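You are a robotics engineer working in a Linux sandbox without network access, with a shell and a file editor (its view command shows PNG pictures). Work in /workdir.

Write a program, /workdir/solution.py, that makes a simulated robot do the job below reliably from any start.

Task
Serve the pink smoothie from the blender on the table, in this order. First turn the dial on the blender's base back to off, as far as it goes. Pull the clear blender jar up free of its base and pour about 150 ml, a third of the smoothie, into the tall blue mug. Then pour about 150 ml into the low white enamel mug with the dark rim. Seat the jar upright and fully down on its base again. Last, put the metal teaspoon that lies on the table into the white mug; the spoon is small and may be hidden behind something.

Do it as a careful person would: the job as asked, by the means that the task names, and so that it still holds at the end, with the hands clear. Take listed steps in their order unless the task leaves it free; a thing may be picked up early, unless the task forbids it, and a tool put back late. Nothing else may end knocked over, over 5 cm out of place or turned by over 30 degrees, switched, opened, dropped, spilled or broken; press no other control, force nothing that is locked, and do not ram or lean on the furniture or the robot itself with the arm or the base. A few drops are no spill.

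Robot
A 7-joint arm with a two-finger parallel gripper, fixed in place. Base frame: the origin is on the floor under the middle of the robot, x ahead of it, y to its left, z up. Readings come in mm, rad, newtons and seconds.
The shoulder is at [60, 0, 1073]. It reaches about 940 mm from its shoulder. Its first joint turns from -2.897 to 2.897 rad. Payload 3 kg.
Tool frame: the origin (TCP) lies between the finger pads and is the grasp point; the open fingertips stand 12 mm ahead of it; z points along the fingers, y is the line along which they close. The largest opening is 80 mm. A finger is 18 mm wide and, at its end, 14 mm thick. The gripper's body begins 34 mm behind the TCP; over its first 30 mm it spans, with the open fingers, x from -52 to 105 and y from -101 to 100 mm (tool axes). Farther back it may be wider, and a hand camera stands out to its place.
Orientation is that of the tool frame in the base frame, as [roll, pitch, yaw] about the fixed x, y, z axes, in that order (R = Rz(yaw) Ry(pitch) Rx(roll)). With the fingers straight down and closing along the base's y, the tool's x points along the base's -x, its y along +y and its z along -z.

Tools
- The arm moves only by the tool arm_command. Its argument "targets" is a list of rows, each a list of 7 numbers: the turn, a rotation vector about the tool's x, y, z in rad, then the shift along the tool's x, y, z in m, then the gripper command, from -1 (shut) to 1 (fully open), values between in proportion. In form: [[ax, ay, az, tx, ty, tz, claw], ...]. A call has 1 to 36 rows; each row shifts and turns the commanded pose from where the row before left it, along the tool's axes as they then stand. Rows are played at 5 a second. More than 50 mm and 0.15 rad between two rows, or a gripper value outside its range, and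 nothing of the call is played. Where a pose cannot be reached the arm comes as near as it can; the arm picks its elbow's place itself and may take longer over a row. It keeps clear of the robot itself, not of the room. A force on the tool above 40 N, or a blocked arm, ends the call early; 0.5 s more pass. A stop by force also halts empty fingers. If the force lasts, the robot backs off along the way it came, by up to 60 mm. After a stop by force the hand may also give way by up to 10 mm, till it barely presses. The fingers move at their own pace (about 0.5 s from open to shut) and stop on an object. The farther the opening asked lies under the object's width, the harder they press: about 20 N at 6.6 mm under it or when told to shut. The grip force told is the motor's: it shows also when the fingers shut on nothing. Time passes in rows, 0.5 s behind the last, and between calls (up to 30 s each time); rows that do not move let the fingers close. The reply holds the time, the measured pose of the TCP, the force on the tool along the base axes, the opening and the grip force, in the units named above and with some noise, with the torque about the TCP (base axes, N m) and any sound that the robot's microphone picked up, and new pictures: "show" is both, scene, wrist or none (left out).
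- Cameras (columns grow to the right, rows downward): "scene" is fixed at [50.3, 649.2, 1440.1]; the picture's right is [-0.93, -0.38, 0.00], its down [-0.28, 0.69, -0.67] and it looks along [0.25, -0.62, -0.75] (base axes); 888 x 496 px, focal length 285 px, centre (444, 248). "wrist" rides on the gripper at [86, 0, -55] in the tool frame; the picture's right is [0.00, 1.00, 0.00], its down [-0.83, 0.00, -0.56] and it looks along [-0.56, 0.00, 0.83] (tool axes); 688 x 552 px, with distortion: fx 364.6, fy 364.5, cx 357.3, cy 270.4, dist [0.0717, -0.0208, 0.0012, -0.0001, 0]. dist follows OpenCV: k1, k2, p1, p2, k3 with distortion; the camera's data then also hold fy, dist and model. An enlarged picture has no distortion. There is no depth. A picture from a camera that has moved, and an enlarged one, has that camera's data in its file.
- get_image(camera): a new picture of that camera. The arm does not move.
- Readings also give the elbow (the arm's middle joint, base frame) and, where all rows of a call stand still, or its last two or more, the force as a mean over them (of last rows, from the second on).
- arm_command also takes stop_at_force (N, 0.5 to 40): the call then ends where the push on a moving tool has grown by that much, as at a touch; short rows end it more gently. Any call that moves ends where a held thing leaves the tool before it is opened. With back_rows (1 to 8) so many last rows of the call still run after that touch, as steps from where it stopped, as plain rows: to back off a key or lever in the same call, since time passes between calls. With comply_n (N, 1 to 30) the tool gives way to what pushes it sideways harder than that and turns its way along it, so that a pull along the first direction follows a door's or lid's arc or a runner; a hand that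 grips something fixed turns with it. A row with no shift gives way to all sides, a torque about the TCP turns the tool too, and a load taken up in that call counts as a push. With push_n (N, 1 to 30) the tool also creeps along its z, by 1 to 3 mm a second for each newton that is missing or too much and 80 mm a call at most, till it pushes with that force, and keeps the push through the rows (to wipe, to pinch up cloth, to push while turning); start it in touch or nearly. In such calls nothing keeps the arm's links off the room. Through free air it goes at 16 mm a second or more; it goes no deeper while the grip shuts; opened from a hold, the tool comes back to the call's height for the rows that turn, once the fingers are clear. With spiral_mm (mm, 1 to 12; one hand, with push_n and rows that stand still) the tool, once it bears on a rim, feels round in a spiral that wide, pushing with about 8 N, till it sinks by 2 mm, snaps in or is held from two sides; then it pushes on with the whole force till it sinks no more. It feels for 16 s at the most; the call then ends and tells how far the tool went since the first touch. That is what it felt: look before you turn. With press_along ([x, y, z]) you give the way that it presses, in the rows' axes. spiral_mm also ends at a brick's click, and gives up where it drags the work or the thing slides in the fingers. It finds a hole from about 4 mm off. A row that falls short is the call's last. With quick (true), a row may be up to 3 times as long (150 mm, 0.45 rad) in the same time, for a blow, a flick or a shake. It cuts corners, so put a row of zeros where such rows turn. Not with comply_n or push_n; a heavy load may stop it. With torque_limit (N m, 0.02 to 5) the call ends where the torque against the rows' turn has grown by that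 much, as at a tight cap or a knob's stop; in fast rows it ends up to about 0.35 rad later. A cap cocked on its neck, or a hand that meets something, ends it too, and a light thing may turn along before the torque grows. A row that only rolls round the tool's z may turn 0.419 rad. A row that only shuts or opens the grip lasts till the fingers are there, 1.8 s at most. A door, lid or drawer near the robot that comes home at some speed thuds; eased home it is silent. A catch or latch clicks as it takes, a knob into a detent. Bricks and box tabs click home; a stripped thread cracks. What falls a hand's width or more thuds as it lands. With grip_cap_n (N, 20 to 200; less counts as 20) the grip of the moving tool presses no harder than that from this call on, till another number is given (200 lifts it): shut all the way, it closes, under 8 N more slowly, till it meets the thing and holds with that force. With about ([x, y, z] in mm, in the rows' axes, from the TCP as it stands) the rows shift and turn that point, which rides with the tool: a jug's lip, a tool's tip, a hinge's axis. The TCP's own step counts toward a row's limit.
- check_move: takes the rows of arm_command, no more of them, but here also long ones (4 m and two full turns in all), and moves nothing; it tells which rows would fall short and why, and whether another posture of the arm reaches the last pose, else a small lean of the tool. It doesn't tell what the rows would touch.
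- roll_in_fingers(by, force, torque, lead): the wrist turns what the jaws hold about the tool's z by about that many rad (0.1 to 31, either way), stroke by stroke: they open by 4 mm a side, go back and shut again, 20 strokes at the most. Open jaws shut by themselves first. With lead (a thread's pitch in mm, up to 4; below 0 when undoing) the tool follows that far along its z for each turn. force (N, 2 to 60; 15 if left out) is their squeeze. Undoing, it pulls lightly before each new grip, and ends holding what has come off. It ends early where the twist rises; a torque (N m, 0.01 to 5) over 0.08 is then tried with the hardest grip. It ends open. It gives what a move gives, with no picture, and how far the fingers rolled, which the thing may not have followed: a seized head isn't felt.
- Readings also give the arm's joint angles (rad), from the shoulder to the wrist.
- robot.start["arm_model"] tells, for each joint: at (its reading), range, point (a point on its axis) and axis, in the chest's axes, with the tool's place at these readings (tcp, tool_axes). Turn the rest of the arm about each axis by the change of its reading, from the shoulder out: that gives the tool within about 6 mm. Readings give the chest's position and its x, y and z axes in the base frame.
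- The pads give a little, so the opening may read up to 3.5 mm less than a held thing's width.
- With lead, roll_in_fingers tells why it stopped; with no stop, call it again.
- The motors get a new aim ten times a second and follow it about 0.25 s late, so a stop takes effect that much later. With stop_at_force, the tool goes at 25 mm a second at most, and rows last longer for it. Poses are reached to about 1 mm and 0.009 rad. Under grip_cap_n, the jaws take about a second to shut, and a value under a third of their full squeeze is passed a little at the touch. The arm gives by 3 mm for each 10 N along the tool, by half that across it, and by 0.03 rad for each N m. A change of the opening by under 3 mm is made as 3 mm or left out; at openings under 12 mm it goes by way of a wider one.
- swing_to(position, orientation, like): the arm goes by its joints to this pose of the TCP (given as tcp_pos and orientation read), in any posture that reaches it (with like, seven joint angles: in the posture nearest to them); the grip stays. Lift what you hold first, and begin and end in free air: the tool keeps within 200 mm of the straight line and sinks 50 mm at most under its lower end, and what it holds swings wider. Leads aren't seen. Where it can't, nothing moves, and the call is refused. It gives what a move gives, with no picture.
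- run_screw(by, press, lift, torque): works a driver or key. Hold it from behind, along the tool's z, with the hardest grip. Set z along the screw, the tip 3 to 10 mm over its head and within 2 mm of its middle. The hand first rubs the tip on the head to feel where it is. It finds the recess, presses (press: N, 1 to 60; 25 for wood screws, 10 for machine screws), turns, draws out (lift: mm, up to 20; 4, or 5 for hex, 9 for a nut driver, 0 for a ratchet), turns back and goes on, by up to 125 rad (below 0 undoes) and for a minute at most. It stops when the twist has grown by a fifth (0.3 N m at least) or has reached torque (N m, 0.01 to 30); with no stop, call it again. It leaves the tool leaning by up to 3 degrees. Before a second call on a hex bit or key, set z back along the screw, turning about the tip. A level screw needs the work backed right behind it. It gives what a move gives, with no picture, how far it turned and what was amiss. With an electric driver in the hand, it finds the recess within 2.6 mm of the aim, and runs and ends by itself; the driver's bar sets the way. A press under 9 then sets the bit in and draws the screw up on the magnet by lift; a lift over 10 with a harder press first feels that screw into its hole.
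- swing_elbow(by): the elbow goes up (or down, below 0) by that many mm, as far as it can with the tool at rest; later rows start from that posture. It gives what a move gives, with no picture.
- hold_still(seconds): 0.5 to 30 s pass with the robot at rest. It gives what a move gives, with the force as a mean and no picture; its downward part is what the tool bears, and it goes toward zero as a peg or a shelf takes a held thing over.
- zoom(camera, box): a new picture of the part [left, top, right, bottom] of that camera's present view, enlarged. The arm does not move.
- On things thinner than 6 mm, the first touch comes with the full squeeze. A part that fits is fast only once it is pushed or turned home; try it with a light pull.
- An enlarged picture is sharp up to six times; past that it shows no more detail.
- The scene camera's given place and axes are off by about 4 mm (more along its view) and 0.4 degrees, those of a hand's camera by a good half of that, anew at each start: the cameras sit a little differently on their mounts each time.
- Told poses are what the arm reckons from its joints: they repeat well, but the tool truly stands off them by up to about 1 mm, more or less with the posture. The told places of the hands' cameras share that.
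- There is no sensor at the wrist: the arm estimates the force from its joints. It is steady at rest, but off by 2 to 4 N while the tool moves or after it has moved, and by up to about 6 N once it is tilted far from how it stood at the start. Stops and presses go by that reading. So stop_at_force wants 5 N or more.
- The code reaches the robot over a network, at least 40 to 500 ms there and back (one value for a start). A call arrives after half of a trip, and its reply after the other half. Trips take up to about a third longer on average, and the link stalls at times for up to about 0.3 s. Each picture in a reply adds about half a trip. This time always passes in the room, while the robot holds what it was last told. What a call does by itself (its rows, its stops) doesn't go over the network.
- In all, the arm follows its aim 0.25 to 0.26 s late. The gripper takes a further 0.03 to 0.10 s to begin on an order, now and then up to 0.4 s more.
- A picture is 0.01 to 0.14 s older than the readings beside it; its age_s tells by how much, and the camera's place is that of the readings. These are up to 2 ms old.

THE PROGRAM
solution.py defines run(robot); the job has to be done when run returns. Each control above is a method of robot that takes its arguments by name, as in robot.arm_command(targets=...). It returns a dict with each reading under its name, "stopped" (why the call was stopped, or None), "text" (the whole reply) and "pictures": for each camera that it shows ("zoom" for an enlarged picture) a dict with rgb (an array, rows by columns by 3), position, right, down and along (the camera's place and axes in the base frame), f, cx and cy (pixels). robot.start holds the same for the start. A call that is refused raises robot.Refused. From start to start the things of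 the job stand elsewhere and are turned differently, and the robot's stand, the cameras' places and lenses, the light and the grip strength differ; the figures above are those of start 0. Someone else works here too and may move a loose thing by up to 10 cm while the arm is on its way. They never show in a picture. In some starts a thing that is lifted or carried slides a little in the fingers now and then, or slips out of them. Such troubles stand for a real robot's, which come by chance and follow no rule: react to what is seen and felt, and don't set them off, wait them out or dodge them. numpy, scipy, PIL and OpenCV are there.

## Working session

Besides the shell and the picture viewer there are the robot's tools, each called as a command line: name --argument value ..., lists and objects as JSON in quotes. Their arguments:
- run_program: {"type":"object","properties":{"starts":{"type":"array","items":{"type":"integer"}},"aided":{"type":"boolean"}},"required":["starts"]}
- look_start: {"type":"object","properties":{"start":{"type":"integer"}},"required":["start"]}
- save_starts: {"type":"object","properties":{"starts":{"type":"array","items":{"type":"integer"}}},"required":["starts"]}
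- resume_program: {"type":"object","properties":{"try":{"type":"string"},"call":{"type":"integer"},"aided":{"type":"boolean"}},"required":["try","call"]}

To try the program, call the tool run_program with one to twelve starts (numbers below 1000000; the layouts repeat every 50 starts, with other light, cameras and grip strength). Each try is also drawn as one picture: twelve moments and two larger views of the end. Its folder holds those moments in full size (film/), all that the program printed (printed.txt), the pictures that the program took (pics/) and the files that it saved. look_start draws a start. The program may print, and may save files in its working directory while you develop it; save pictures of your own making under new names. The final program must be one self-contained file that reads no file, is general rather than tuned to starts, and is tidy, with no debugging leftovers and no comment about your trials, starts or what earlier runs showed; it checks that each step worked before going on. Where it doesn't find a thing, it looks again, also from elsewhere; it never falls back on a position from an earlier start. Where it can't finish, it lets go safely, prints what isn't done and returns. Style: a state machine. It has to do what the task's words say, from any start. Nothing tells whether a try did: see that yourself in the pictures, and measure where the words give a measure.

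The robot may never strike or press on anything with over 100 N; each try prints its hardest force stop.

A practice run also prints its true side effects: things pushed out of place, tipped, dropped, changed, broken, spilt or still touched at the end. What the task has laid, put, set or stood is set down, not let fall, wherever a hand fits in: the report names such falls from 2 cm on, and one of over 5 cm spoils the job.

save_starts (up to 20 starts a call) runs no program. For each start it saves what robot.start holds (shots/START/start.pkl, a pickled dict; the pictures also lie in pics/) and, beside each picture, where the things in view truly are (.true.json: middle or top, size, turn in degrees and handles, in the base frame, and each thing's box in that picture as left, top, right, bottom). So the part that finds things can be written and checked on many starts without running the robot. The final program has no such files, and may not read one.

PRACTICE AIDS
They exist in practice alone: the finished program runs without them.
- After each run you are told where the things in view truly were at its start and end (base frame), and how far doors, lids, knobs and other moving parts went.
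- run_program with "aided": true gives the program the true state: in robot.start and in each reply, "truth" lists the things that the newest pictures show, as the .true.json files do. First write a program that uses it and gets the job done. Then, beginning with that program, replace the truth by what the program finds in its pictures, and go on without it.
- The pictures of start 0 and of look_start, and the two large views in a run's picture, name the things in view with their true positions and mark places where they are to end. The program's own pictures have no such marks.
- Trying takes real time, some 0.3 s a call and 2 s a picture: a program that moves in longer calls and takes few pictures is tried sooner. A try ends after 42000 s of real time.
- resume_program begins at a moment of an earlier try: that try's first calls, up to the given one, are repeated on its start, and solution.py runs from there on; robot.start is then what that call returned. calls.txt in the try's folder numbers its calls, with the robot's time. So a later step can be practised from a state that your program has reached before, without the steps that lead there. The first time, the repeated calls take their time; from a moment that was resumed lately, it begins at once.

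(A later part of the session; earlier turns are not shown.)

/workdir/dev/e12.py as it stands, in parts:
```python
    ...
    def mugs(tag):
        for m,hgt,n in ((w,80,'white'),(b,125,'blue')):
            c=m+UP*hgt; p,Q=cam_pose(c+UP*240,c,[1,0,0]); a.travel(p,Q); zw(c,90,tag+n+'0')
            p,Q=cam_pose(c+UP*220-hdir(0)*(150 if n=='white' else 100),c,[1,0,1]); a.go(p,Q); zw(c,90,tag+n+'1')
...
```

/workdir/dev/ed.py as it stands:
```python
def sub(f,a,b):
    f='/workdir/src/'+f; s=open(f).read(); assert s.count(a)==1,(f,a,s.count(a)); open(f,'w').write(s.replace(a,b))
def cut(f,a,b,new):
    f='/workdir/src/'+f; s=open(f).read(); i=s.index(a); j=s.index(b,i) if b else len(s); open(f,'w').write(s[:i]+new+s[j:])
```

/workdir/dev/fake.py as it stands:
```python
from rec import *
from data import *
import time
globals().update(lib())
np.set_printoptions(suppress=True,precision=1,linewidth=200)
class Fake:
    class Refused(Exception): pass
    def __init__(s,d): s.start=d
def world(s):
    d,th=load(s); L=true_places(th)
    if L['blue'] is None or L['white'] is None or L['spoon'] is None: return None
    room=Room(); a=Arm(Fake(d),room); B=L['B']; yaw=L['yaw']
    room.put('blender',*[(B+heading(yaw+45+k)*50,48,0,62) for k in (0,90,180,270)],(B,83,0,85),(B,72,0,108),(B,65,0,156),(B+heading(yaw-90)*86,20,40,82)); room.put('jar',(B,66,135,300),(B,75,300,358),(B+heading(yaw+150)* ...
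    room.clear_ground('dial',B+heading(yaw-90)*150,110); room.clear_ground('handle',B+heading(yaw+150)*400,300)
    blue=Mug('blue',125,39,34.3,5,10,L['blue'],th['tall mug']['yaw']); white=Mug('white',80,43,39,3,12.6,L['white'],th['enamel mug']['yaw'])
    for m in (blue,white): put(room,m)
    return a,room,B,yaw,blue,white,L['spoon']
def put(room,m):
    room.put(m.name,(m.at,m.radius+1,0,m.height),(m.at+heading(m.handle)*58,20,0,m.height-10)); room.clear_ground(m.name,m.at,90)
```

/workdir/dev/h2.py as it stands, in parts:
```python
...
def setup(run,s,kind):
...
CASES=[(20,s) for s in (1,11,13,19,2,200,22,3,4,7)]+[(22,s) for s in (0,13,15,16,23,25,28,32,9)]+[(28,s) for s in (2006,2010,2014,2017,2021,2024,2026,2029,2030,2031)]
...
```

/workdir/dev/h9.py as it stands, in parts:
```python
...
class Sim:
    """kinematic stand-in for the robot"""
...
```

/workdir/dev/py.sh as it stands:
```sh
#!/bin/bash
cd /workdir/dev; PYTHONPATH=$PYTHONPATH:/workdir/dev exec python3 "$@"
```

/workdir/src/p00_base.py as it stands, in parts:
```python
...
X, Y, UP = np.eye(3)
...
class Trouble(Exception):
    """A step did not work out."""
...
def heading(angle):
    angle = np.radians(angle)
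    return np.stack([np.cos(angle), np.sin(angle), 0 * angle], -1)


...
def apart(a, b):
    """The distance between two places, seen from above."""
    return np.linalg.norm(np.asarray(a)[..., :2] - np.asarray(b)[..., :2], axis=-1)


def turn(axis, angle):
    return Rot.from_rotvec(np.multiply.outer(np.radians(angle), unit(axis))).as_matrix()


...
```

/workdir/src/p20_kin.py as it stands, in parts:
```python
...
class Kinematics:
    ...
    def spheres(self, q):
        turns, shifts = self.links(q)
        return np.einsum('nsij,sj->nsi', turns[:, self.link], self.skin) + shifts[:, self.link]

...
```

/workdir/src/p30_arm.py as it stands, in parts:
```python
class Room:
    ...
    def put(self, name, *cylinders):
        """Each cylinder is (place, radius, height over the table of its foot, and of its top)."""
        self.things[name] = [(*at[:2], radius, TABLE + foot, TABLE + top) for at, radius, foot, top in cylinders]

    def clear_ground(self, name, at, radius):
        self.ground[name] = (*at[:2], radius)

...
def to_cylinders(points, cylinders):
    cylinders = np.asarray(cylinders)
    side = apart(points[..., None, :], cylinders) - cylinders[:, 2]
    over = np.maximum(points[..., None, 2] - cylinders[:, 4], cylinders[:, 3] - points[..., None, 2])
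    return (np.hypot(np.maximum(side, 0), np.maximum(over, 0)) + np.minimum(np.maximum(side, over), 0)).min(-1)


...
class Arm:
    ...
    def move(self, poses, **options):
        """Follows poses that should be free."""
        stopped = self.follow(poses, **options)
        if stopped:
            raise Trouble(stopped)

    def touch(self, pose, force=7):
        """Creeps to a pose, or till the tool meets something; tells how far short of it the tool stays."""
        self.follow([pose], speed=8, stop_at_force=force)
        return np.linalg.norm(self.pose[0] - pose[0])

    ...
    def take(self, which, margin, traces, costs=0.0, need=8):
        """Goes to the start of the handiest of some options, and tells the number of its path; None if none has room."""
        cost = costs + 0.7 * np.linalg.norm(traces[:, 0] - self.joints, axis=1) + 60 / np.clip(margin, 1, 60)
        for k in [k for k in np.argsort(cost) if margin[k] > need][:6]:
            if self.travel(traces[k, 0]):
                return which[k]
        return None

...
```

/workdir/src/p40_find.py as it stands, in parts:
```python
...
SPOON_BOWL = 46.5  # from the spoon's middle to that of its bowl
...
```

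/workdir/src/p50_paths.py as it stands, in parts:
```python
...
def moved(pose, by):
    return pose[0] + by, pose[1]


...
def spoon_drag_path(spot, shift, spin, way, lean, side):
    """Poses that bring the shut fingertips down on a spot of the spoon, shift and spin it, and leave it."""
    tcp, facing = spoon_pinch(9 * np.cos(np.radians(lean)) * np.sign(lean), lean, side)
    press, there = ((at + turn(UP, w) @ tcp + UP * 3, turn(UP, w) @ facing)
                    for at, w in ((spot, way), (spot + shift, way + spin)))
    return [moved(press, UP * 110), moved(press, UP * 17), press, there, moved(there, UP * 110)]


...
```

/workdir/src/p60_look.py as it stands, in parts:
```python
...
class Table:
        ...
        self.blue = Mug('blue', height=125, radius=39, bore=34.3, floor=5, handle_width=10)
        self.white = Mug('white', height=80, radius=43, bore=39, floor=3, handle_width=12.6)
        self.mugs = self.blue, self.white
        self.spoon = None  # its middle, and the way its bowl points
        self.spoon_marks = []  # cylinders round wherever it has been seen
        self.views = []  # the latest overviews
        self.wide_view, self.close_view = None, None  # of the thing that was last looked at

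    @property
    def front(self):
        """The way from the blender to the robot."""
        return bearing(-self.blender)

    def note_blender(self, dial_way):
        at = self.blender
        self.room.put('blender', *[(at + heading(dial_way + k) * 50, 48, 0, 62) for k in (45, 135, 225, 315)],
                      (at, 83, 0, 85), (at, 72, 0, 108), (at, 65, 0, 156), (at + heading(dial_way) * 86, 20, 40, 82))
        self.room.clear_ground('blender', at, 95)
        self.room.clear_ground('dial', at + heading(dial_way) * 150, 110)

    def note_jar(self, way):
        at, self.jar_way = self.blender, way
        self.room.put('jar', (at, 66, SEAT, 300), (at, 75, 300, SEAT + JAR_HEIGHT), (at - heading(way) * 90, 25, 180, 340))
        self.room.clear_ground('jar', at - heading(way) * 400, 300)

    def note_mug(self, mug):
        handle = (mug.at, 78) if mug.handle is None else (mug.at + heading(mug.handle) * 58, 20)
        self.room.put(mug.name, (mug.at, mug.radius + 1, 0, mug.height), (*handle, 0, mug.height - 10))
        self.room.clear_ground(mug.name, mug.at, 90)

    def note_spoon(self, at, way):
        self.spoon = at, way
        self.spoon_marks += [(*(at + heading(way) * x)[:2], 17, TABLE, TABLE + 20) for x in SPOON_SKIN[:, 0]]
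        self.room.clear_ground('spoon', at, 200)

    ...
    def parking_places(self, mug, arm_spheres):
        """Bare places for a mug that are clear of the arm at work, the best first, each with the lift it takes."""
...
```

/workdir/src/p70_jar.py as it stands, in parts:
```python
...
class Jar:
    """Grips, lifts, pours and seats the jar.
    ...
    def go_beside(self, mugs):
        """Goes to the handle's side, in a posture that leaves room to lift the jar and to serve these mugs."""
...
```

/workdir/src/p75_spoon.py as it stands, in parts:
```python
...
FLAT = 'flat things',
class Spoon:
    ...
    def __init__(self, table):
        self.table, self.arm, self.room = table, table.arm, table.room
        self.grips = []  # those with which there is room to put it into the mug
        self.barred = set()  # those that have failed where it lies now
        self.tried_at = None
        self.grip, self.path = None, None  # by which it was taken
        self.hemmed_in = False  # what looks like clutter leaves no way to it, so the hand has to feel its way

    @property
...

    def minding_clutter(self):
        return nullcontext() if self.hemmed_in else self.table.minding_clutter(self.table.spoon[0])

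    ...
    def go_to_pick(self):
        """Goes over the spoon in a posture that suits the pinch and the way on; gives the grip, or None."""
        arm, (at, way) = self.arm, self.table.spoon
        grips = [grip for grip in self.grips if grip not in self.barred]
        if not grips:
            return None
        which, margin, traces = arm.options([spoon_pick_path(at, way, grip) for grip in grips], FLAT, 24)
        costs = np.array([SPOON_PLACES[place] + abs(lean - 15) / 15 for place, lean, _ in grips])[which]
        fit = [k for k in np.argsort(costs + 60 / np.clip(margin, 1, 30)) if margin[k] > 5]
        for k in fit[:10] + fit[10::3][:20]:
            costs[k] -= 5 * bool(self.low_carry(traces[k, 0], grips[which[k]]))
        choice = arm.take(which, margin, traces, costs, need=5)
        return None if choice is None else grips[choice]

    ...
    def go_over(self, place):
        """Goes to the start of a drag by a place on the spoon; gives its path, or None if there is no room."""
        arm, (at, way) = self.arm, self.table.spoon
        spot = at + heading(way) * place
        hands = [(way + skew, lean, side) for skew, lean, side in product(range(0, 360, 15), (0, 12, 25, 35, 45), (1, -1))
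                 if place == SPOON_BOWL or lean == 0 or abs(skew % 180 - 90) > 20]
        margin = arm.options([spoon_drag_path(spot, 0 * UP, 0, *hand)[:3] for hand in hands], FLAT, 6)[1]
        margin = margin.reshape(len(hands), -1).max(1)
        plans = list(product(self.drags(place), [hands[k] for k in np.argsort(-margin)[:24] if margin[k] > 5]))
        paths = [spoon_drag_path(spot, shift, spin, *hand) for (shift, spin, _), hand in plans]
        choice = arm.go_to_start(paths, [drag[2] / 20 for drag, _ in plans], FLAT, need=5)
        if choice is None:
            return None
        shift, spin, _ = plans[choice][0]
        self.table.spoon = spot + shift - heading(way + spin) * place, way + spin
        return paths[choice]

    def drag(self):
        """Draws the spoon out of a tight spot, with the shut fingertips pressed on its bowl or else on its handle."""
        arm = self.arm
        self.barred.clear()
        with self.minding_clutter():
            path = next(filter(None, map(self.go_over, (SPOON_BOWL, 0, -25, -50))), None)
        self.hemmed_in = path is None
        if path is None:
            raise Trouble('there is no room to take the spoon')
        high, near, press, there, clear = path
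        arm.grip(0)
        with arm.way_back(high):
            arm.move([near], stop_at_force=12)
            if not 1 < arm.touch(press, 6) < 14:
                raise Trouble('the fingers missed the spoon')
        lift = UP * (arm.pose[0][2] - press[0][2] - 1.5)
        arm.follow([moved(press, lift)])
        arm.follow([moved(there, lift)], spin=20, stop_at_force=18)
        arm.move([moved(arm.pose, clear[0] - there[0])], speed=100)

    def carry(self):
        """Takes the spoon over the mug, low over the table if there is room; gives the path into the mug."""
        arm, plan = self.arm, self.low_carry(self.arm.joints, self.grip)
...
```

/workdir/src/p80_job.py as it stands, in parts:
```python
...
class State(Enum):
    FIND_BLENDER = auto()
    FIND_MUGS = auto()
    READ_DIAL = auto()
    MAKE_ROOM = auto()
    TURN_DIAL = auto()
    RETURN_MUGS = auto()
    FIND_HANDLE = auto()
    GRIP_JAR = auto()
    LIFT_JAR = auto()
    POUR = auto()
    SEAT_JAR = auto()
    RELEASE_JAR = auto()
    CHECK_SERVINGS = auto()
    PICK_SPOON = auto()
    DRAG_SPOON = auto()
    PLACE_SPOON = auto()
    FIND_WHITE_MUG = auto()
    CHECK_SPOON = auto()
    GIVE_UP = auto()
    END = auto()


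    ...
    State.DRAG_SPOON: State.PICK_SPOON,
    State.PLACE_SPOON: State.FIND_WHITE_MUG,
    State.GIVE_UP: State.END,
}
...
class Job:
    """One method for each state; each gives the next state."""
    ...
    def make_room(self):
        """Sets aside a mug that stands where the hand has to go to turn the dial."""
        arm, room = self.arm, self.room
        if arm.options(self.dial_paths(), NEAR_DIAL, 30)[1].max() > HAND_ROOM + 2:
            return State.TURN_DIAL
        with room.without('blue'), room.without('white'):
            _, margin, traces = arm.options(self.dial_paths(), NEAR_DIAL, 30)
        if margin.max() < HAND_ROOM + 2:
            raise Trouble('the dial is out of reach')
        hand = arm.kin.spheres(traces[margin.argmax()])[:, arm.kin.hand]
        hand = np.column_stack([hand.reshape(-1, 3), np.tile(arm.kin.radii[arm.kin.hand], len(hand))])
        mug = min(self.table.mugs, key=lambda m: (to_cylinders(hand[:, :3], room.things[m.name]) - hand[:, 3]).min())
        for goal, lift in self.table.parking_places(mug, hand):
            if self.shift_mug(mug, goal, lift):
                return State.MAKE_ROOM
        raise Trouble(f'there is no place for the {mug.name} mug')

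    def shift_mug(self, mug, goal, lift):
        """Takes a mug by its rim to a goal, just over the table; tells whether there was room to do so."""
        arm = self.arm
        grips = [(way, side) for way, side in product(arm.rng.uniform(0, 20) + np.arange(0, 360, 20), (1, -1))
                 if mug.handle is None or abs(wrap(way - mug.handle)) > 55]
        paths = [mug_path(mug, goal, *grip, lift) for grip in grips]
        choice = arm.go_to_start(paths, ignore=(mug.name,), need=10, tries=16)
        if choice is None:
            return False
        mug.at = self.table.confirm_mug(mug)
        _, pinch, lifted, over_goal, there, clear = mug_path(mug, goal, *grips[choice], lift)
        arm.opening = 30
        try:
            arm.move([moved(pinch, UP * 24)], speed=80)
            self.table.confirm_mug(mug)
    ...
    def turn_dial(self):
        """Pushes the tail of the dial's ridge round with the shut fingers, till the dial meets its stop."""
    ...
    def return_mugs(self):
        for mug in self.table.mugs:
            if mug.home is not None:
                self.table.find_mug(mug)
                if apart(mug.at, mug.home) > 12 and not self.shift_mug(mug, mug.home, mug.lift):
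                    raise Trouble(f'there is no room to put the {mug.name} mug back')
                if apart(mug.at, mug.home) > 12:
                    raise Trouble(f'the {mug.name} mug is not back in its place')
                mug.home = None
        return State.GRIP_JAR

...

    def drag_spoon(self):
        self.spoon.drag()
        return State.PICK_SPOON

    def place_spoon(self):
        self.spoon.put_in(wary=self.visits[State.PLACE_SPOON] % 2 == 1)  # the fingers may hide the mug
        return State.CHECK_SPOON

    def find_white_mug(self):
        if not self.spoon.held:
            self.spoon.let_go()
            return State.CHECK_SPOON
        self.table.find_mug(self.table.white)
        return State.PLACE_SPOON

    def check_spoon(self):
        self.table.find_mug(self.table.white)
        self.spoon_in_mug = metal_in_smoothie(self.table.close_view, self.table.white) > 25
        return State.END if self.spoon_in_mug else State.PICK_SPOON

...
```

```bash
cd /workdir; dev/py.sh - <<'E'
from ed import *
sub('p50_paths.py','@ tcp + UP * 3, turn(UP, w) @ facing)','@ tcp + UP * 0.5, turn(UP, w) @ facing)')
sub('p50_paths.py','moved(press, UP * 17), press','moved(press, UP * 19), press')
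sub('p75_spoon.py','if not 1 < arm.touch(press, 6) < 14:','if not 1.5 < arm.touch(press, 6) < 17:')
cut('p60_look.py','    def note_mug(','    def note_spoon(','''    def note_mug(self, mug):
        handle = [(mug.at, 78)] if mug.handle is None else [(mug.at + heading(mug.handle) * r, 12) for r in (50, 67)]
        self.room.put(mug.name, (mug.at, mug.radius + 1, 0, mug.height), *[(*h, 0, mug.height - 10) for h in handle])
        self.room.clear_ground(mug.name, mug.at, 90)

''')
sub('p75_spoon.py','''        self.hemmed_in = False  # what looks like clutter leaves no way to it, so the hand has to feel its way
''','''        self.hemmed_in = False  # there was no way to it, so the hand feels its way through a narrower one
''')
sub('p75_spoon.py','''    def minding_clutter(self):''','''    @property
    def need(self):
        """The room that the hand needs near the spoon."""
        return -2 if self.hemmed_in else 5

    def minding_clutter(self):''')
sub('p75_spoon.py','if margin[k] > 5]\n        for k in fit','if margin[k] > self.need]\n        for k in fit')
sub('p75_spoon.py','choice = arm.take(which, margin, traces, costs, need=5)','choice = arm.take(which, margin, traces, costs, self.need)')
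sub('p75_spoon.py','[:24] if margin[k] > 5]','[:24] if margin[k] > self.need]')
sub('p75_spoon.py','for drag, _ in plans], FLAT, need=5)','for drag, _ in plans], FLAT, self.need)')
sub('p75_spoon.py','''        """Draws the spoon out of a tight spot, with the shut fingertips pressed on its bowl or else on its handle."""''',
'''        """Draws the spoon out of a tight spot with the shut fingertips; tells whether there was room to do so."""''')
sub('p75_spoon.py','''        self.hemmed_in = path is None
        if path is None:
            raise Trouble('there is no room to take the spoon')
''','''        if path is None:
            return False
''')
sub('p75_spoon.py','''        arm.move([moved(arm.pose, clear[0] - there[0])], speed=100)
''','''        arm.move([moved(arm.pose, clear[0] - there[0])], speed=100)
        self.hemmed_in = False
        return True
''')
sub('p75_spoon.py','(SPOON_BOWL, 0, -25, -50)','(SPOON_BOWL, 0, -25, -45, -58)')
sub('p80_job.py','''    DRAG_SPOON = auto()
''','''    DRAG_SPOON = auto()
    FREE_SPOON = auto()
''')
sub('p80_job.py','''    State.PLACE_SPOON: State.FIND_WHITE_MUG,
''','''    State.FREE_SPOON: State.PICK_SPOON,
    State.PLACE_SPOON: State.FIND_WHITE_MUG,
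''')
cut('p80_job.py','    def drag_spoon(','    def place_spoon(','''    def drag_spoon(self):
        if self.spoon.drag():
            return State.PICK_SPOON
        self.spoon.hemmed_in = not self.spoon.hemmed_in
        return State.PICK_SPOON if self.spoon.hemmed_in else State.FREE_SPOON

    def free_spoon(self):
        """Sets the blue mug aside where it hems the spoon in."""
        at, blue = self.table.spoon[0], self.table.blue
        if apart(at, blue.at) > 170:
            raise Trouble('there is no room to take the spoon')
        self.set_aside(blue, np.array([[*(at + UP * 60), 110]]))
        return State.PICK_SPOON

''')
cut('p80_job.py','''        mug = min(self.table.mugs, key=''','    def shift_mug(','''        gaps = [(to_cylinders(hand[:, :3], room.things[mug.name]) - hand[:, 3]).min() for mug in self.table.mugs]
        self.set_aside(self.table.mugs[np.argmin(gaps)], hand)
        return State.MAKE_ROOM

    def set_aside(self, mug, spheres):
        """Takes a mug to a bare place that is clear of some spheres."""
        if not any(self.shift_mug(mug, goal, lift, 10) for goal, lift in self.table.parking_places(mug, spheres)):
            raise Trouble(f'there is no place for the {mug.name} mug')

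''')
sub('p80_job.py','def shift_mug(self, mug, goal, lift):','def shift_mug(self, mug, goal, lift, need):')
sub('p80_job.py','ignore=(mug.name,), need=10, tries=16)','ignore=(mug.name,), need=need, tries=16)')
sub('p80_job.py','self.shift_mug(mug, mug.home, mug.lift):','self.shift_mug(mug, mug.home, mug.lift, 3):')
sub('p80_job.py','''                mug.home = None
        return State.GRIP_JAR''','''                mug.home = None
        return State.END if self.spoon_in_mug else State.GRIP_JAR''')
sub('p80_job.py','''        return State.END if self.spoon_in_mug else State.PICK_SPOON''','''        if not self.spoon_in_mug:
            return State.PICK_SPOON
        self.room.put('spoon', (self.table.white.at, 85, 60, 135))
        return State.RETURN_MUGS''')
E
sed -n '/def shift_mug/,/def turn_dial/p' src/p80_job.py; sed -n '/def parking_places/,/def look_at_spoon/p' src/p60_look.py
```

```text
    def shift_mug(self, mug, goal, lift, need):
        """Takes a mug by its rim to a goal, just over the table; tells whether there was room to do so."""
        arm = self.arm
        grips = [(way, side) for way, side in product(arm.rng.uniform(0, 20) + np.arange(0, 360, 20), (1, -1))
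                 if mug.handle is None or abs(wrap(way - mug.handle)) > 55]
        paths = [mug_path(mug, goal, *grip, lift) for grip in grips]
        choice = arm.go_to_start(paths, ignore=(mug.name,), need=need, tries=16)
        if choice is None:
            return False
        mug.at = self.table.confirm_mug(mug)
        _, pinch, lifted, over_goal, there, clear = mug_path(mug, goal, *grips[choice], lift)
        arm.opening = 30
        try:
            arm.move([moved(pinch, UP * 24)], speed=80)
            self.table.confirm_mug(mug)
            arm.move([pinch], stop_at_force=10)
            if not 2.5 < arm.grip(0) < 10:
                raise Trouble('the fingers missed the rim')
            if mug.home is None:
                mug.home, mug.lift = mug.at, lift
            arm.move([lifted], speed=40)
            with arm.way_back(lifted, pinch):
                arm.move([over_goal], stop_at_force=9)
            arm.touch(moved(there, -UP), 20)
        finally:
            arm.grip(30)
            arm.follow([moved(arm.pose, UP * 70)], speed=100)
        mug.at = goal
        self.table.note_mug(mug)
        self.table.find_mug(mug)
        return True

    def turn_dial(self):
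    def parking_places(self, mug, arm_spheres):
        """Bare places for a mug that are clear of the arm at work, the best first, each with the lift it takes."""
        self.find_mug(mug)
        goals = grid(mug.at, 260, 8).reshape(-1, 3)
        ways = mug.at + np.linspace(0.2, 1, 11)[:, None, None] * (goals - mug.at)
        on_way = self.litter_map(mug.at, 48, self.room.things[mug.name][:1])(ways)
        parts = np.array(self.room.things[mug.name])
        shifted = (goals - mug.at) * [1, 1, 0]
        clear = (to_cylinders(arm_spheres[:, :3] - shifted[:, None], parts) - arm_spheres[:, 3]).min(1)
        with self.minding_clutter(mug.at), self.room.without(mug.name):
            free = np.min([self.room.to_things(ways - mug.at + [x, y, TABLE + 50]) - r for x, y, r, *_ in parts], (0, 1))
        cost = apart(goals, mug.at) + 2000 * on_way[-1] + 300 * on_way.max(0) + np.interp(free, (0, 10, 30), (400, 120, 0))
        fit = (clear > 24) & (free > 0) & (on_way[-1] < 0.1)
        return [(goal, 12 if on_way[:, apart(goals, goal).argmin()].max() < 0.08 else 19)
                for goal, _ in peaks(goals[fit], -cost[fit], -np.inf, 40, 14)]

    def look_at_spoon(self, near, least=0.68):
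```

```bash
cd /workdir; cat > dev/h17.py <<'E'
from h2 import *
from h9 import Sim
import h9
for k in ('Arm','Table','Room','Job','Jar','Spoon','Trouble','State'): pass
def case(run,s):
    w=setup(run,s,'park')
    if w is None: return
    a,room,B,yaw,t,rec=w; a.robot=sim=Sim(a); t0=time.time()
    job=Job.__new__(Job); job.arm,job.room,job.table=a,room,t; job.visits=Counter(); job.spoon_in_mug=False; job.jar=Jar(t)
    t.confirm_mug=lambda m:m.at; t.smoothie=450; t.jar_way=yaw-30; t.note_jar(t.jar_way); t.note_blender(yaw-90)
    o='%d %4d'%(run,s); home=t.blue.at
    try:
        for k in range(4):
            if job.make_room() is State.TURN_DIAL: break
            o+=' park %.0f'%apart(home,t.blue.at)
        o+=' (%.0fs)'%(time.time()-t0); job.turn_dial(); o+=' dial'; job.return_mugs(); o+=' back'; t0=time.time()
        job.jar.go_beside(t.mugs); o+=' jar (%.0fs)'%(time.time()-t0)
    except Trouble as e: o+=' TROUBLE '+str(e)
    print(o,flush=True)
C=CASES+[(30,s) for s in (3003,3004,3035)]
for run,s in C[int(sys.argv[1])::2]: case(run,s)
E
export OMP_NUM_THREADS=1; (timeout 560 dev/py.sh h17.py 0 > tmp/o0.txt 2>&1 &  timeout 560 dev/py.sh h17.py 1 > tmp/o1.txt 2>&1; wait); cat tmp/o0.txt tmp/o1.txt
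```

```text
<string>:360: UserWarning: Gimbal lock detected. Setting third angle to zero since it is not possible to uniquely determine all angles.
20    1 park 161 (6s) dial back jar (2s)
<string>:360: UserWarning: Gimbal lock detected. Setting third angle to zero since it is not possible to uniquely determine all angles.
20   13 park 206 (5s) dial back jar (1s)
<string>:360: UserWarning: Gimbal lock detected. Setting third angle to zero since it is not possible to uniquely determine all angles.
20    2 park 47 (6s) dial back jar (1s)
<string>:360: UserWarning: Gimbal lock detected. Setting third angle to zero since it is not possible to uniquely determine all angles.
20   22 park 268 (4s) dial back jar (1s)
<string>:360: UserWarning: Gimbal lock detected. Setting third angle to zero since it is not possible to uniquely determine all angles.
20    4 park 235 (5s) dial back jar (1s)
<string>:360: UserWarning: Gimbal lock detected. Setting third angle to zero since it is not possible to uniquely determine all angles.
22    0 park 102 (6s) dial back jar (1s)
<string>:360: UserWarning: Gimbal lock detected. Setting third angle to zero since it is not possible to uniquely determine all angles.
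22   15 park 129 (6s) dial back jar (1s)
<string>:360: UserWarning: Gimbal lock detected. Setting third angle to zero since it is not possible to uniquely determine all angles.
22   23 park 85 (6s) dial back jar (1s)
<string>:360: UserWarning: Gimbal lock detected. Setting third angle to zero since it is not possible to uniquely determine all angles.
22   28 park 80 (7s) dial back jar (2s)
<string>:360: UserWarning: Gimbal lock detected. Setting third angle to zero since it is not possible to uniquely determine all angles.
22    9 park 125 (7s) dial back jar (2s)
<string>:360: UserWarning: Gimbal lock detected. Setting third angle to zero since it is not possible to uniquely determine all angles.
28 2010 park 82 (6s) dial back jar (1s)
<string>:360: UserWarning: Gimbal lock detected. Setting third angle to zero since it is not possible to uniquely determine all angles.
28 2017 park 180 (5s) dial back jar (1s)
<string>:360: UserWarning: Gimbal lock detected. Setting third angle to zero since it is not possible to uniquely determine all angles.
28 2024 park 155 (6s) dial back jar (1s)
<string>:360: UserWarning: Gimbal lock detected. Setting third angle to zero since it is not possible to uniquely determine all angles.
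28 2029 park 178 (5s) dial back jar (2s)
<string>:360: UserWarning: Gimbal lock detected. Setting third angle to zero since it is not possible to uniquely determine all angles.
28 2031 park 146 (5s) dial back jar (2s)
<string>:360: UserWarning: Gimbal lock detected. Setting third angle to zero since it is not possible to uniquely determine all angles.
30 3004 park 245 (6s) dial back jar (1s)
<string>:360: UserWarning: Gimbal lock detected. Setting third angle to zero since it is not possible to uniquely determine all angles.
20   11 park 144 (6s) dial back jar (1s)
<string>:360: UserWarning: Gimbal lock detected. Setting third angle to zero since it is not possible to uniquely determine all angles.
20   19 park 146 (6s) dial back jar (2s)
<string>:360: UserWarning: Gimbal lock detected. Setting third angle to zero since it is not possible to uniquely determine all angles.
20  200 park 96 (5s) dial back jar (1s)
<string>:360: UserWarning: Gimbal lock detected. Setting third angle to zero since it is not possible to uniquely determine all angles.
20    3 park 197 (5s) dial back jar (1s)
<string>:360: UserWarning: Gimbal lock detected. Setting third angle to zero since it is not possible to uniquely determine all angles.
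20    7 park 225 (7s) dial back jar (2s)
<string>:360: UserWarning: Gimbal lock detected. Setting third angle to zero since it is not possible to uniquely determine all angles.
22   13 park 210 (5s) dial back jar (2s)
<string>:360: UserWarning: Gimbal lock detected. Setting third angle to zero since it is not possible to uniquely determine all angles.
22   16 park 196 (6s) dial back jar (1s)
<string>:360: UserWarning: Gimbal lock detected. Setting third angle to zero since it is not possible to uniquely determine all angles.
22   25 park 101 (6s) dial back jar (1s)
<string>:360: UserWarning: Gimbal lock detected. Setting third angle to zero since it is not possible to uniquely determine all angles.
22   32 park 182 (5s) dial back jar (2s)
<string>:360: UserWarning: Gimbal lock detected. Setting third angle to zero since it is not possible to uniquely determine all angles.
28 2006 park 58 (7s) dial back jar (1s)
<string>:360: UserWarning: Gimbal lock detected. Setting third angle to zero since it is not possible to uniquely determine all angles.
28 2014 park 158 (7s) dial back jar (1s)
28 2021 park 216 (7s) dial back TROUBLE there is no room to take the jar
<string>:360: UserWarning: Gimbal lock detected. Setting third angle to zero since it is not possible to uniquely determine all angles.
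28 2026 park 136 (6s) dial back jar (2s)
<string>:360: UserWarning: Gimbal lock detected. Setting third angle to zero since it is not possible to uniquely determine all angles.
28 2030 park 69 (6s) dial back jar (1s)
<string>:360: UserWarning: Gimbal lock detected. Setting third angle to zero since it is not possible to uniquely determine all angles.
30 3003 park 258 (7s) dial back jar (2s)
<string>:360: UserWarning: Gimbal lock detected. Setting third angle to zero since it is not possible to uniquely determine all angles.
30 3035 park 173 (5s) dial back jar (1s)
```

```bash
cd /workdir; wc -l src/*; ls dev; cat src/p00_base.py src/p10_picture.py src/p20_kin.py
```

```text
    90 src/p00_base.py
    93 src/p10_picture.py
    84 src/p20_kin.py
   273 src/p30_arm.py
   149 src/p35_jar.py
   304 src/p40_find.py
   187 src/p50_paths.py
   242 src/p60_look.py
   240 src/p70_jar.py
   202 src/p75_spoon.py
   278 src/p80_job.py
  2142 total
data.py
e1.py
e10.py
e11.py
e12.py
e13.py
e2.py
e3.py
e4.py
e5.py
e6.py
e7.py
e8.py
e9.py
ed.py
fake.py
fall.py
h1.py
h10.py
h11.py
h12.py
h13.py
h14.py
h15.py
h16.py
h17.py
h2.py
h3.py
h4.py
h5.py
h6.py
h7.py
h8.py
h9.py
jar0.py
jar1.py
jl.sh
kin.py
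lg.sh
lib0.py
m1.py
m2.py
m3.py
mk.sh
nojar.py
nopour.py
p1.py
p2.py
p3.py
p4.py
p5.py
p6.py
p7.py
p8.py
peek.py
picks.py
plan0.py
py.sh
rec.py
s1.py
s2.py
s3.py
sheet.py
show.py
skin.py
slip.py
spy.py
steplift.py
timed.py
v1.py
v10.py
v11.py
v12.py
v13.py
v14.py
v15.py
v16.py
v17.py
v18.py
v19.py
v2.py
v20.py
v21.py
v3.py
v4.py
v5.py
v6.py
v7.py
v8.py
v9.py
vis.py
"""Serve the smoothie: dial off, pour into both mugs, seat the jar, put the spoon into the white mug.

Lengths are in mm and angles in degrees (joints in rad). Places are in the robot's base frame.
A pose is a pair (position, rotation matrix).
"""
import warnings
from collections import Counter
from contextlib import contextmanager, nullcontext, suppress
from dataclasses import dataclass, replace
from enum import Enum, auto
from itertools import chain, product

import cv2
import numpy as np
from scipy.optimize import brentq, minimize
from scipy.spatial.transform import Rotation as Rot

X, Y, UP = np.eye(3)
TABLE = 760.0


class Trouble(Exception):
    """A step did not work out."""


# ---------------------------------------------------------------- geometry

def unit(v):
    v = np.asarray(v, float)
    return v / np.linalg.norm(v, axis=-1, keepdims=True)


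def heading(angle):
    angle = np.radians(angle)
    return np.stack([np.cos(angle), np.sin(angle), 0 * angle], -1)


def bearing(v):
    return np.degrees(np.arctan2(v[..., 1], v[..., 0]))


def wrap(angle):
    return (angle + 180) % 360 - 180


def apart(a, b):
    """The distance between two places, seen from above."""
    return np.linalg.norm(np.asarray(a)[..., :2] - np.asarray(b)[..., :2], axis=-1)


def turn(axis, angle):
    return Rot.from_rotvec(np.multiply.outer(np.radians(angle), unit(axis))).as_matrix()


def frame(z, x):
    z = unit(z)
    x = unit(x - z * (x @ z))
    return np.column_stack([x, np.cross(z, x), z])


def circle(count):
    return heading(np.arange(count) * 360 / count)


def offset(a, b):
    """The turn (a rotation vector, in rad) and the shift from pose a to pose b, along the axes of a."""
    return Rot.from_matrix(a[1].T @ b[1]).as_rotvec(), (b[0] - a[0]) @ a[1]


def between(a, b, step, swing):
    """Evenly spaced poses that lead from pose a to pose b."""
    spin, shift = offset(a, b)
    count = int(max(np.linalg.norm(shift) / step, np.degrees(np.linalg.norm(spin)) / swing)) + 1
    return [(a[0] + (b[0] - a[0]) * s, a[1] @ Rot.from_rotvec(spin * s).as_matrix())
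            for s in np.arange(1, count + 1) / count]


def ramp(value, low, high):
    return np.clip((value - low) / (high - low), 0, 1)


def refine(score, start, steps, rounds=300):
    """The nearest peak of a score, and its height."""
    start = np.asarray(start, float)
    simplex = start + np.vstack([np.zeros(len(start)), np.diag(steps)])
    best = minimize(lambda v: -score(v), start, method='Nelder-Mead',
                    options={'initial_simplex': simplex, 'xatol': 0.03, 'fatol': 1e-4, 'maxfev': rounds})
    return best.x, -best.fun


# ---------------------------------------------------------------- pictures

CAMERA_AT = np.array([85.6, 0.0, -54.6])
CAMERA_AXES = turn(Y, -34.23) @ turn(UP, 90)
FINGER_SLOPE = 0.2  # the fingers may hide whatever lies farther below the hand camera's axis


class Picture:
    """A picture with its camera, read at places in the room."""

    def __init__(self, data, on_hand=True, mount_error=(0, 0, 0)):
        self.rgb = np.asarray(data['rgb'], np.float32)
        self.axes = np.column_stack([data['right'], data['down'], data['along']])
        facing = self.axes @ CAMERA_AXES.T
        self.tool = data['position'] - facing @ CAMERA_AT, facing
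        self.eye = data['position'] + facing @ mount_error
        self.focal = np.array([data['f'], data.get('fy') or data['f']], float)
        self.centre = np.array([data['cx'], data['cy']], float)
        self.lens = data.get('dist')
        self.size = np.array(self.rgb.shape[1::-1])
        self.on_hand = on_hand

    def pixels(self, points):
        ray = (points - self.eye) @ self.axes
        slope = ray[..., :2] / np.maximum(ray[..., 2:], 1e-3)
        if self.lens is not None:
            k1, k2, p1, p2 = self.lens[:4]
            x, y = slope[..., 0], slope[..., 1]
            r2 = np.minimum(x * x + y * y, 2.2)
            gain = 1 + k1 * r2 + k2 * r2 * r2
            slope = np.stack([x * gain + 2 * p1 * x * y + p2 * (r2 + 2 * x * x),
                              y * gain + p1 * (r2 + 2 * y * y) + 2 * p2 * x * y], -1)
        return self.centre + self.focal * slope

    def shows(self, points, past_fingers=True):
        pixels = self.pixels(points)
        inside = ((pixels > 2) & (pixels < self.size - 2)).all(-1)
        if self.on_hand and past_fingers:
            inside &= pixels[..., 1] < self.centre[1] + self.focal[1] * FINGER_SLOPE
        return inside

    def scale(self, point):
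        """Pixels per mm at a place."""
        return self.focal[0] / max((point - self.eye) @ self.axes[:, 2], 1.0)

    def blurred(self, sigma):
        return cv2.GaussianBlur(self.rgb, (0, 0), max(sigma, 0.5))

    def sample(self, points, image=None):
        return read(self.rgb if image is None else image, self.pixels(points))


def read(image, pixels):
    """An image's values at any array of pixel places."""
    flat = np.clip(pixels.reshape(-1, 2) - 0.5, -1e4, 1e4).astype(np.float32)
    padded = np.pad(flat, ((0, 1024 - len(flat) % 1024), (0, 0))).reshape(-1, 1024, 2)
    values = cv2.remap(image, padded, None, cv2.INTER_LINEAR, borderMode=cv2.BORDER_REPLICATE)
    return values.reshape(-1, *image.shape[2:])[:len(flat)].reshape(*pixels.shape[:-1], *image.shape[2:])


def grid(centre, reach, step):
    """A level square of places round a centre; its rows run along y and its columns along x."""
    span = np.arange(-int(reach / step), int(reach / step) + 1) * step
    x, y = np.meshgrid(span, span)
    return centre + np.stack([x, y, 0 * x], -1)


def map_reader(places, values):
    """A function that reads values, given on a grid of places, at any other places."""
    step = apart(places[0, 0], places[0, 1])
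    return lambda at: read(values, (at - places[0, 0])[..., :2] / step + 0.5)


def disc(radius):
    return cv2.getStructuringElement(cv2.MORPH_ELLIPSE, (int(radius) * 2 + 1,) * 2)


def mount_error(picture, opening):
    """How far the hand camera sits off its told place, from the seams between the white fingers and their dark pads."""
    at, facing = picture.tool
    seam = np.vstack([np.linspace((9, 9.1, 9), (9, 9.1, -5), 14), np.linspace((8, 7.6, -6), (-7, 7.6, -6), 7)])
    seam = seam + Y * opening / 2
    light = picture.blurred(1).mean(-1)

    def score(error, gap=0.3):
        white, dark = (np.vstack([seam + Y * s, (seam + Y * s) * [1, -1, 1]]) for s in (gap, -gap))
        white, dark = (picture.sample(at + (side - error[..., None, :]) @ facing.T, light) for side in (white, dark))
        return (np.tanh((white - dark) / 80) * ramp(white, 60, 200)).mean(-1)

    errors = np.array(list(product(np.arange(-10, 10.1, 0.8), repeat=3)))
    return refine(score, errors[score(errors, 0.6).argmax()], [0.4] * 3)[0]


# ---------------------------------------------------------------- the arm and the room it moves in

HAND_SKIN = np.array(
    [(0, y, -57, 23) for y in range(-84, 85, 21)] + [(0, y, -84, 28) for y in range(-78, 79, 26)]
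    + [(0, 0, -140, 52), (0, -70, -122, 32), (0, 70, -122, 32), (-40, 0, -65, 25), (95, 0, -67, 22),
       (60, 0, -85, 12), (0, -15, -22, 15), (0, 15, -22, 15)], float)
WRIST_SKIN = np.array([(0, 0, -190, 54), (0, 0, -250, 54)], float)


class Kinematics:
    """The arm's joints and a skin of spheres, for many postures at once."""

    def __init__(self, start):
        model = start['arm_model']
        chest, axes = np.array(start['chest position']), np.array(start['chest axes'])
        self.home = np.array(model['at'])
        self.low, self.high = np.array(model['range']).T
        self.points = chest + np.array(model['point']) @ axes
        self.axes = np.array([unit(a) for a in np.array(model['axis']) @ axes])
        self.tcp = np.array(start['tcp_pos'])
        self.tool = Rot.from_euler('xyz', start['orientation']).as_matrix()
        self.cross = np.cross(np.eye(3)[None], self.axes[:, None, :])
        self.shoulder = self.points[1]
        elbow, wrist = self.points[3], self.points[5]
        upper, hinge, fore, side = self.axes[2:6]
        skin = [(2, self.shoulder + upper * s, 62) for s in (130, 200, 270)]
        skin += [(3, elbow + hinge * s, 60) for s in (-55, 0, 55)]
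        skin += [(4, wrist - fore * back + side * out, r) for back, out, r in (
            (300, 0, 62), (230, 0, 60), (180, 45, 52), (130, 80, 42), (80, 90, 44), (0, 78, 56), (0, 35, 56))]
        skin += [(5, wrist - side * 5, 54)]
        for link, balls in ((5, WRIST_SKIN), (6, HAND_SKIN)):
            skin += [(link, self.tcp + self.tool @ ball[:3], ball[3]) for ball in balls]
        self.link = np.array([s[0] for s in skin])
        self.hand = self.link == 6
        self.skin = np.array([s[1] for s in skin])
        self.radii = np.array([s[2] for s in skin], float)

    def links(self, q):
        turn, shift = np.tile(np.eye(3), (len(q), 1, 1)), np.zeros((len(q), 3))
        turns, shifts = [], []
        for k, point, angle in zip(self.cross, self.points, (q - self.home).T):
            angle = angle[:, None, None]
            after = turn @ (np.eye(3) + np.sin(angle) * k + (1 - np.cos(angle)) * (k @ k))
            turn, shift = after, shift + (turn - after) @ point
            turns.append(turn)
            shifts.append(shift)
        return np.stack(turns, 1), np.stack(shifts, 1)

    def tool_pose(self, q):
        turns, shifts = self.links(q)
        return turns[:, 6] @ self.tcp + shifts[:, 6], turns[:, 6] @ self.tool

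    def spheres(self, q):
        turns, shifts = self.links(q)
        return np.einsum('nsij,sj->nsi', turns[:, self.link], self.skin) + shifts[:, self.link]

    def solve(self, q, p, R, steps=40):
        """Postures near q that put the tool at (p, R), and which of them got there."""
        for _ in range(steps):
            turns, shifts = self.links(q)
            tcp = turns[:, 6] @ self.tcp + shifts[:, 6]
            twist = Rot.from_matrix(R @ (turns[:, 6] @ self.tool).transpose(0, 2, 1)).as_rotvec()
            error = np.hstack([(p - tcp) / 300, twist])
            miss = np.linalg.norm(error, axis=1)
            if miss.max() < 1e-3:
                break
            axes = np.einsum('nkij,kj->nki', turns, self.axes)
            points = np.einsum('nkij,kj->nki', turns, self.points) + shifts
            jac = np.concatenate([np.cross(axes, tcp[:, None] - points) / 300, axes], 2)
            for _ in range(2):
                gram = jac.transpose(0, 2, 1) @ jac + 2e-3 * np.eye(6)
                step = (jac @ np.linalg.solve(gram, error[..., None]))[..., 0]
                stuck = ((q <= self.low) & (step < 0)) | ((q >= self.high) & (step > 0))
                jac = jac * ~stuck[..., None]
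            step *= np.minimum(1, 0.4 / np.maximum(np.abs(step).max(1, keepdims=True), 1e-9))
            q = np.clip(q + step, self.low, self.high)
        return q, miss < 4e-3

    def slack(self, q):
        """How far the postures are from the joints' stops and from a stretched elbow, in rad."""
        return np.minimum(np.minimum(q - self.low, self.high - q).min(-1), q[..., 3] - 0.55)

    def seeds(self, count, rng):
        return rng.uniform(self.low, self.high, (count, 7)) * [0.6, 0.8, 0.7, 1, 0.9, 1, 1]
```

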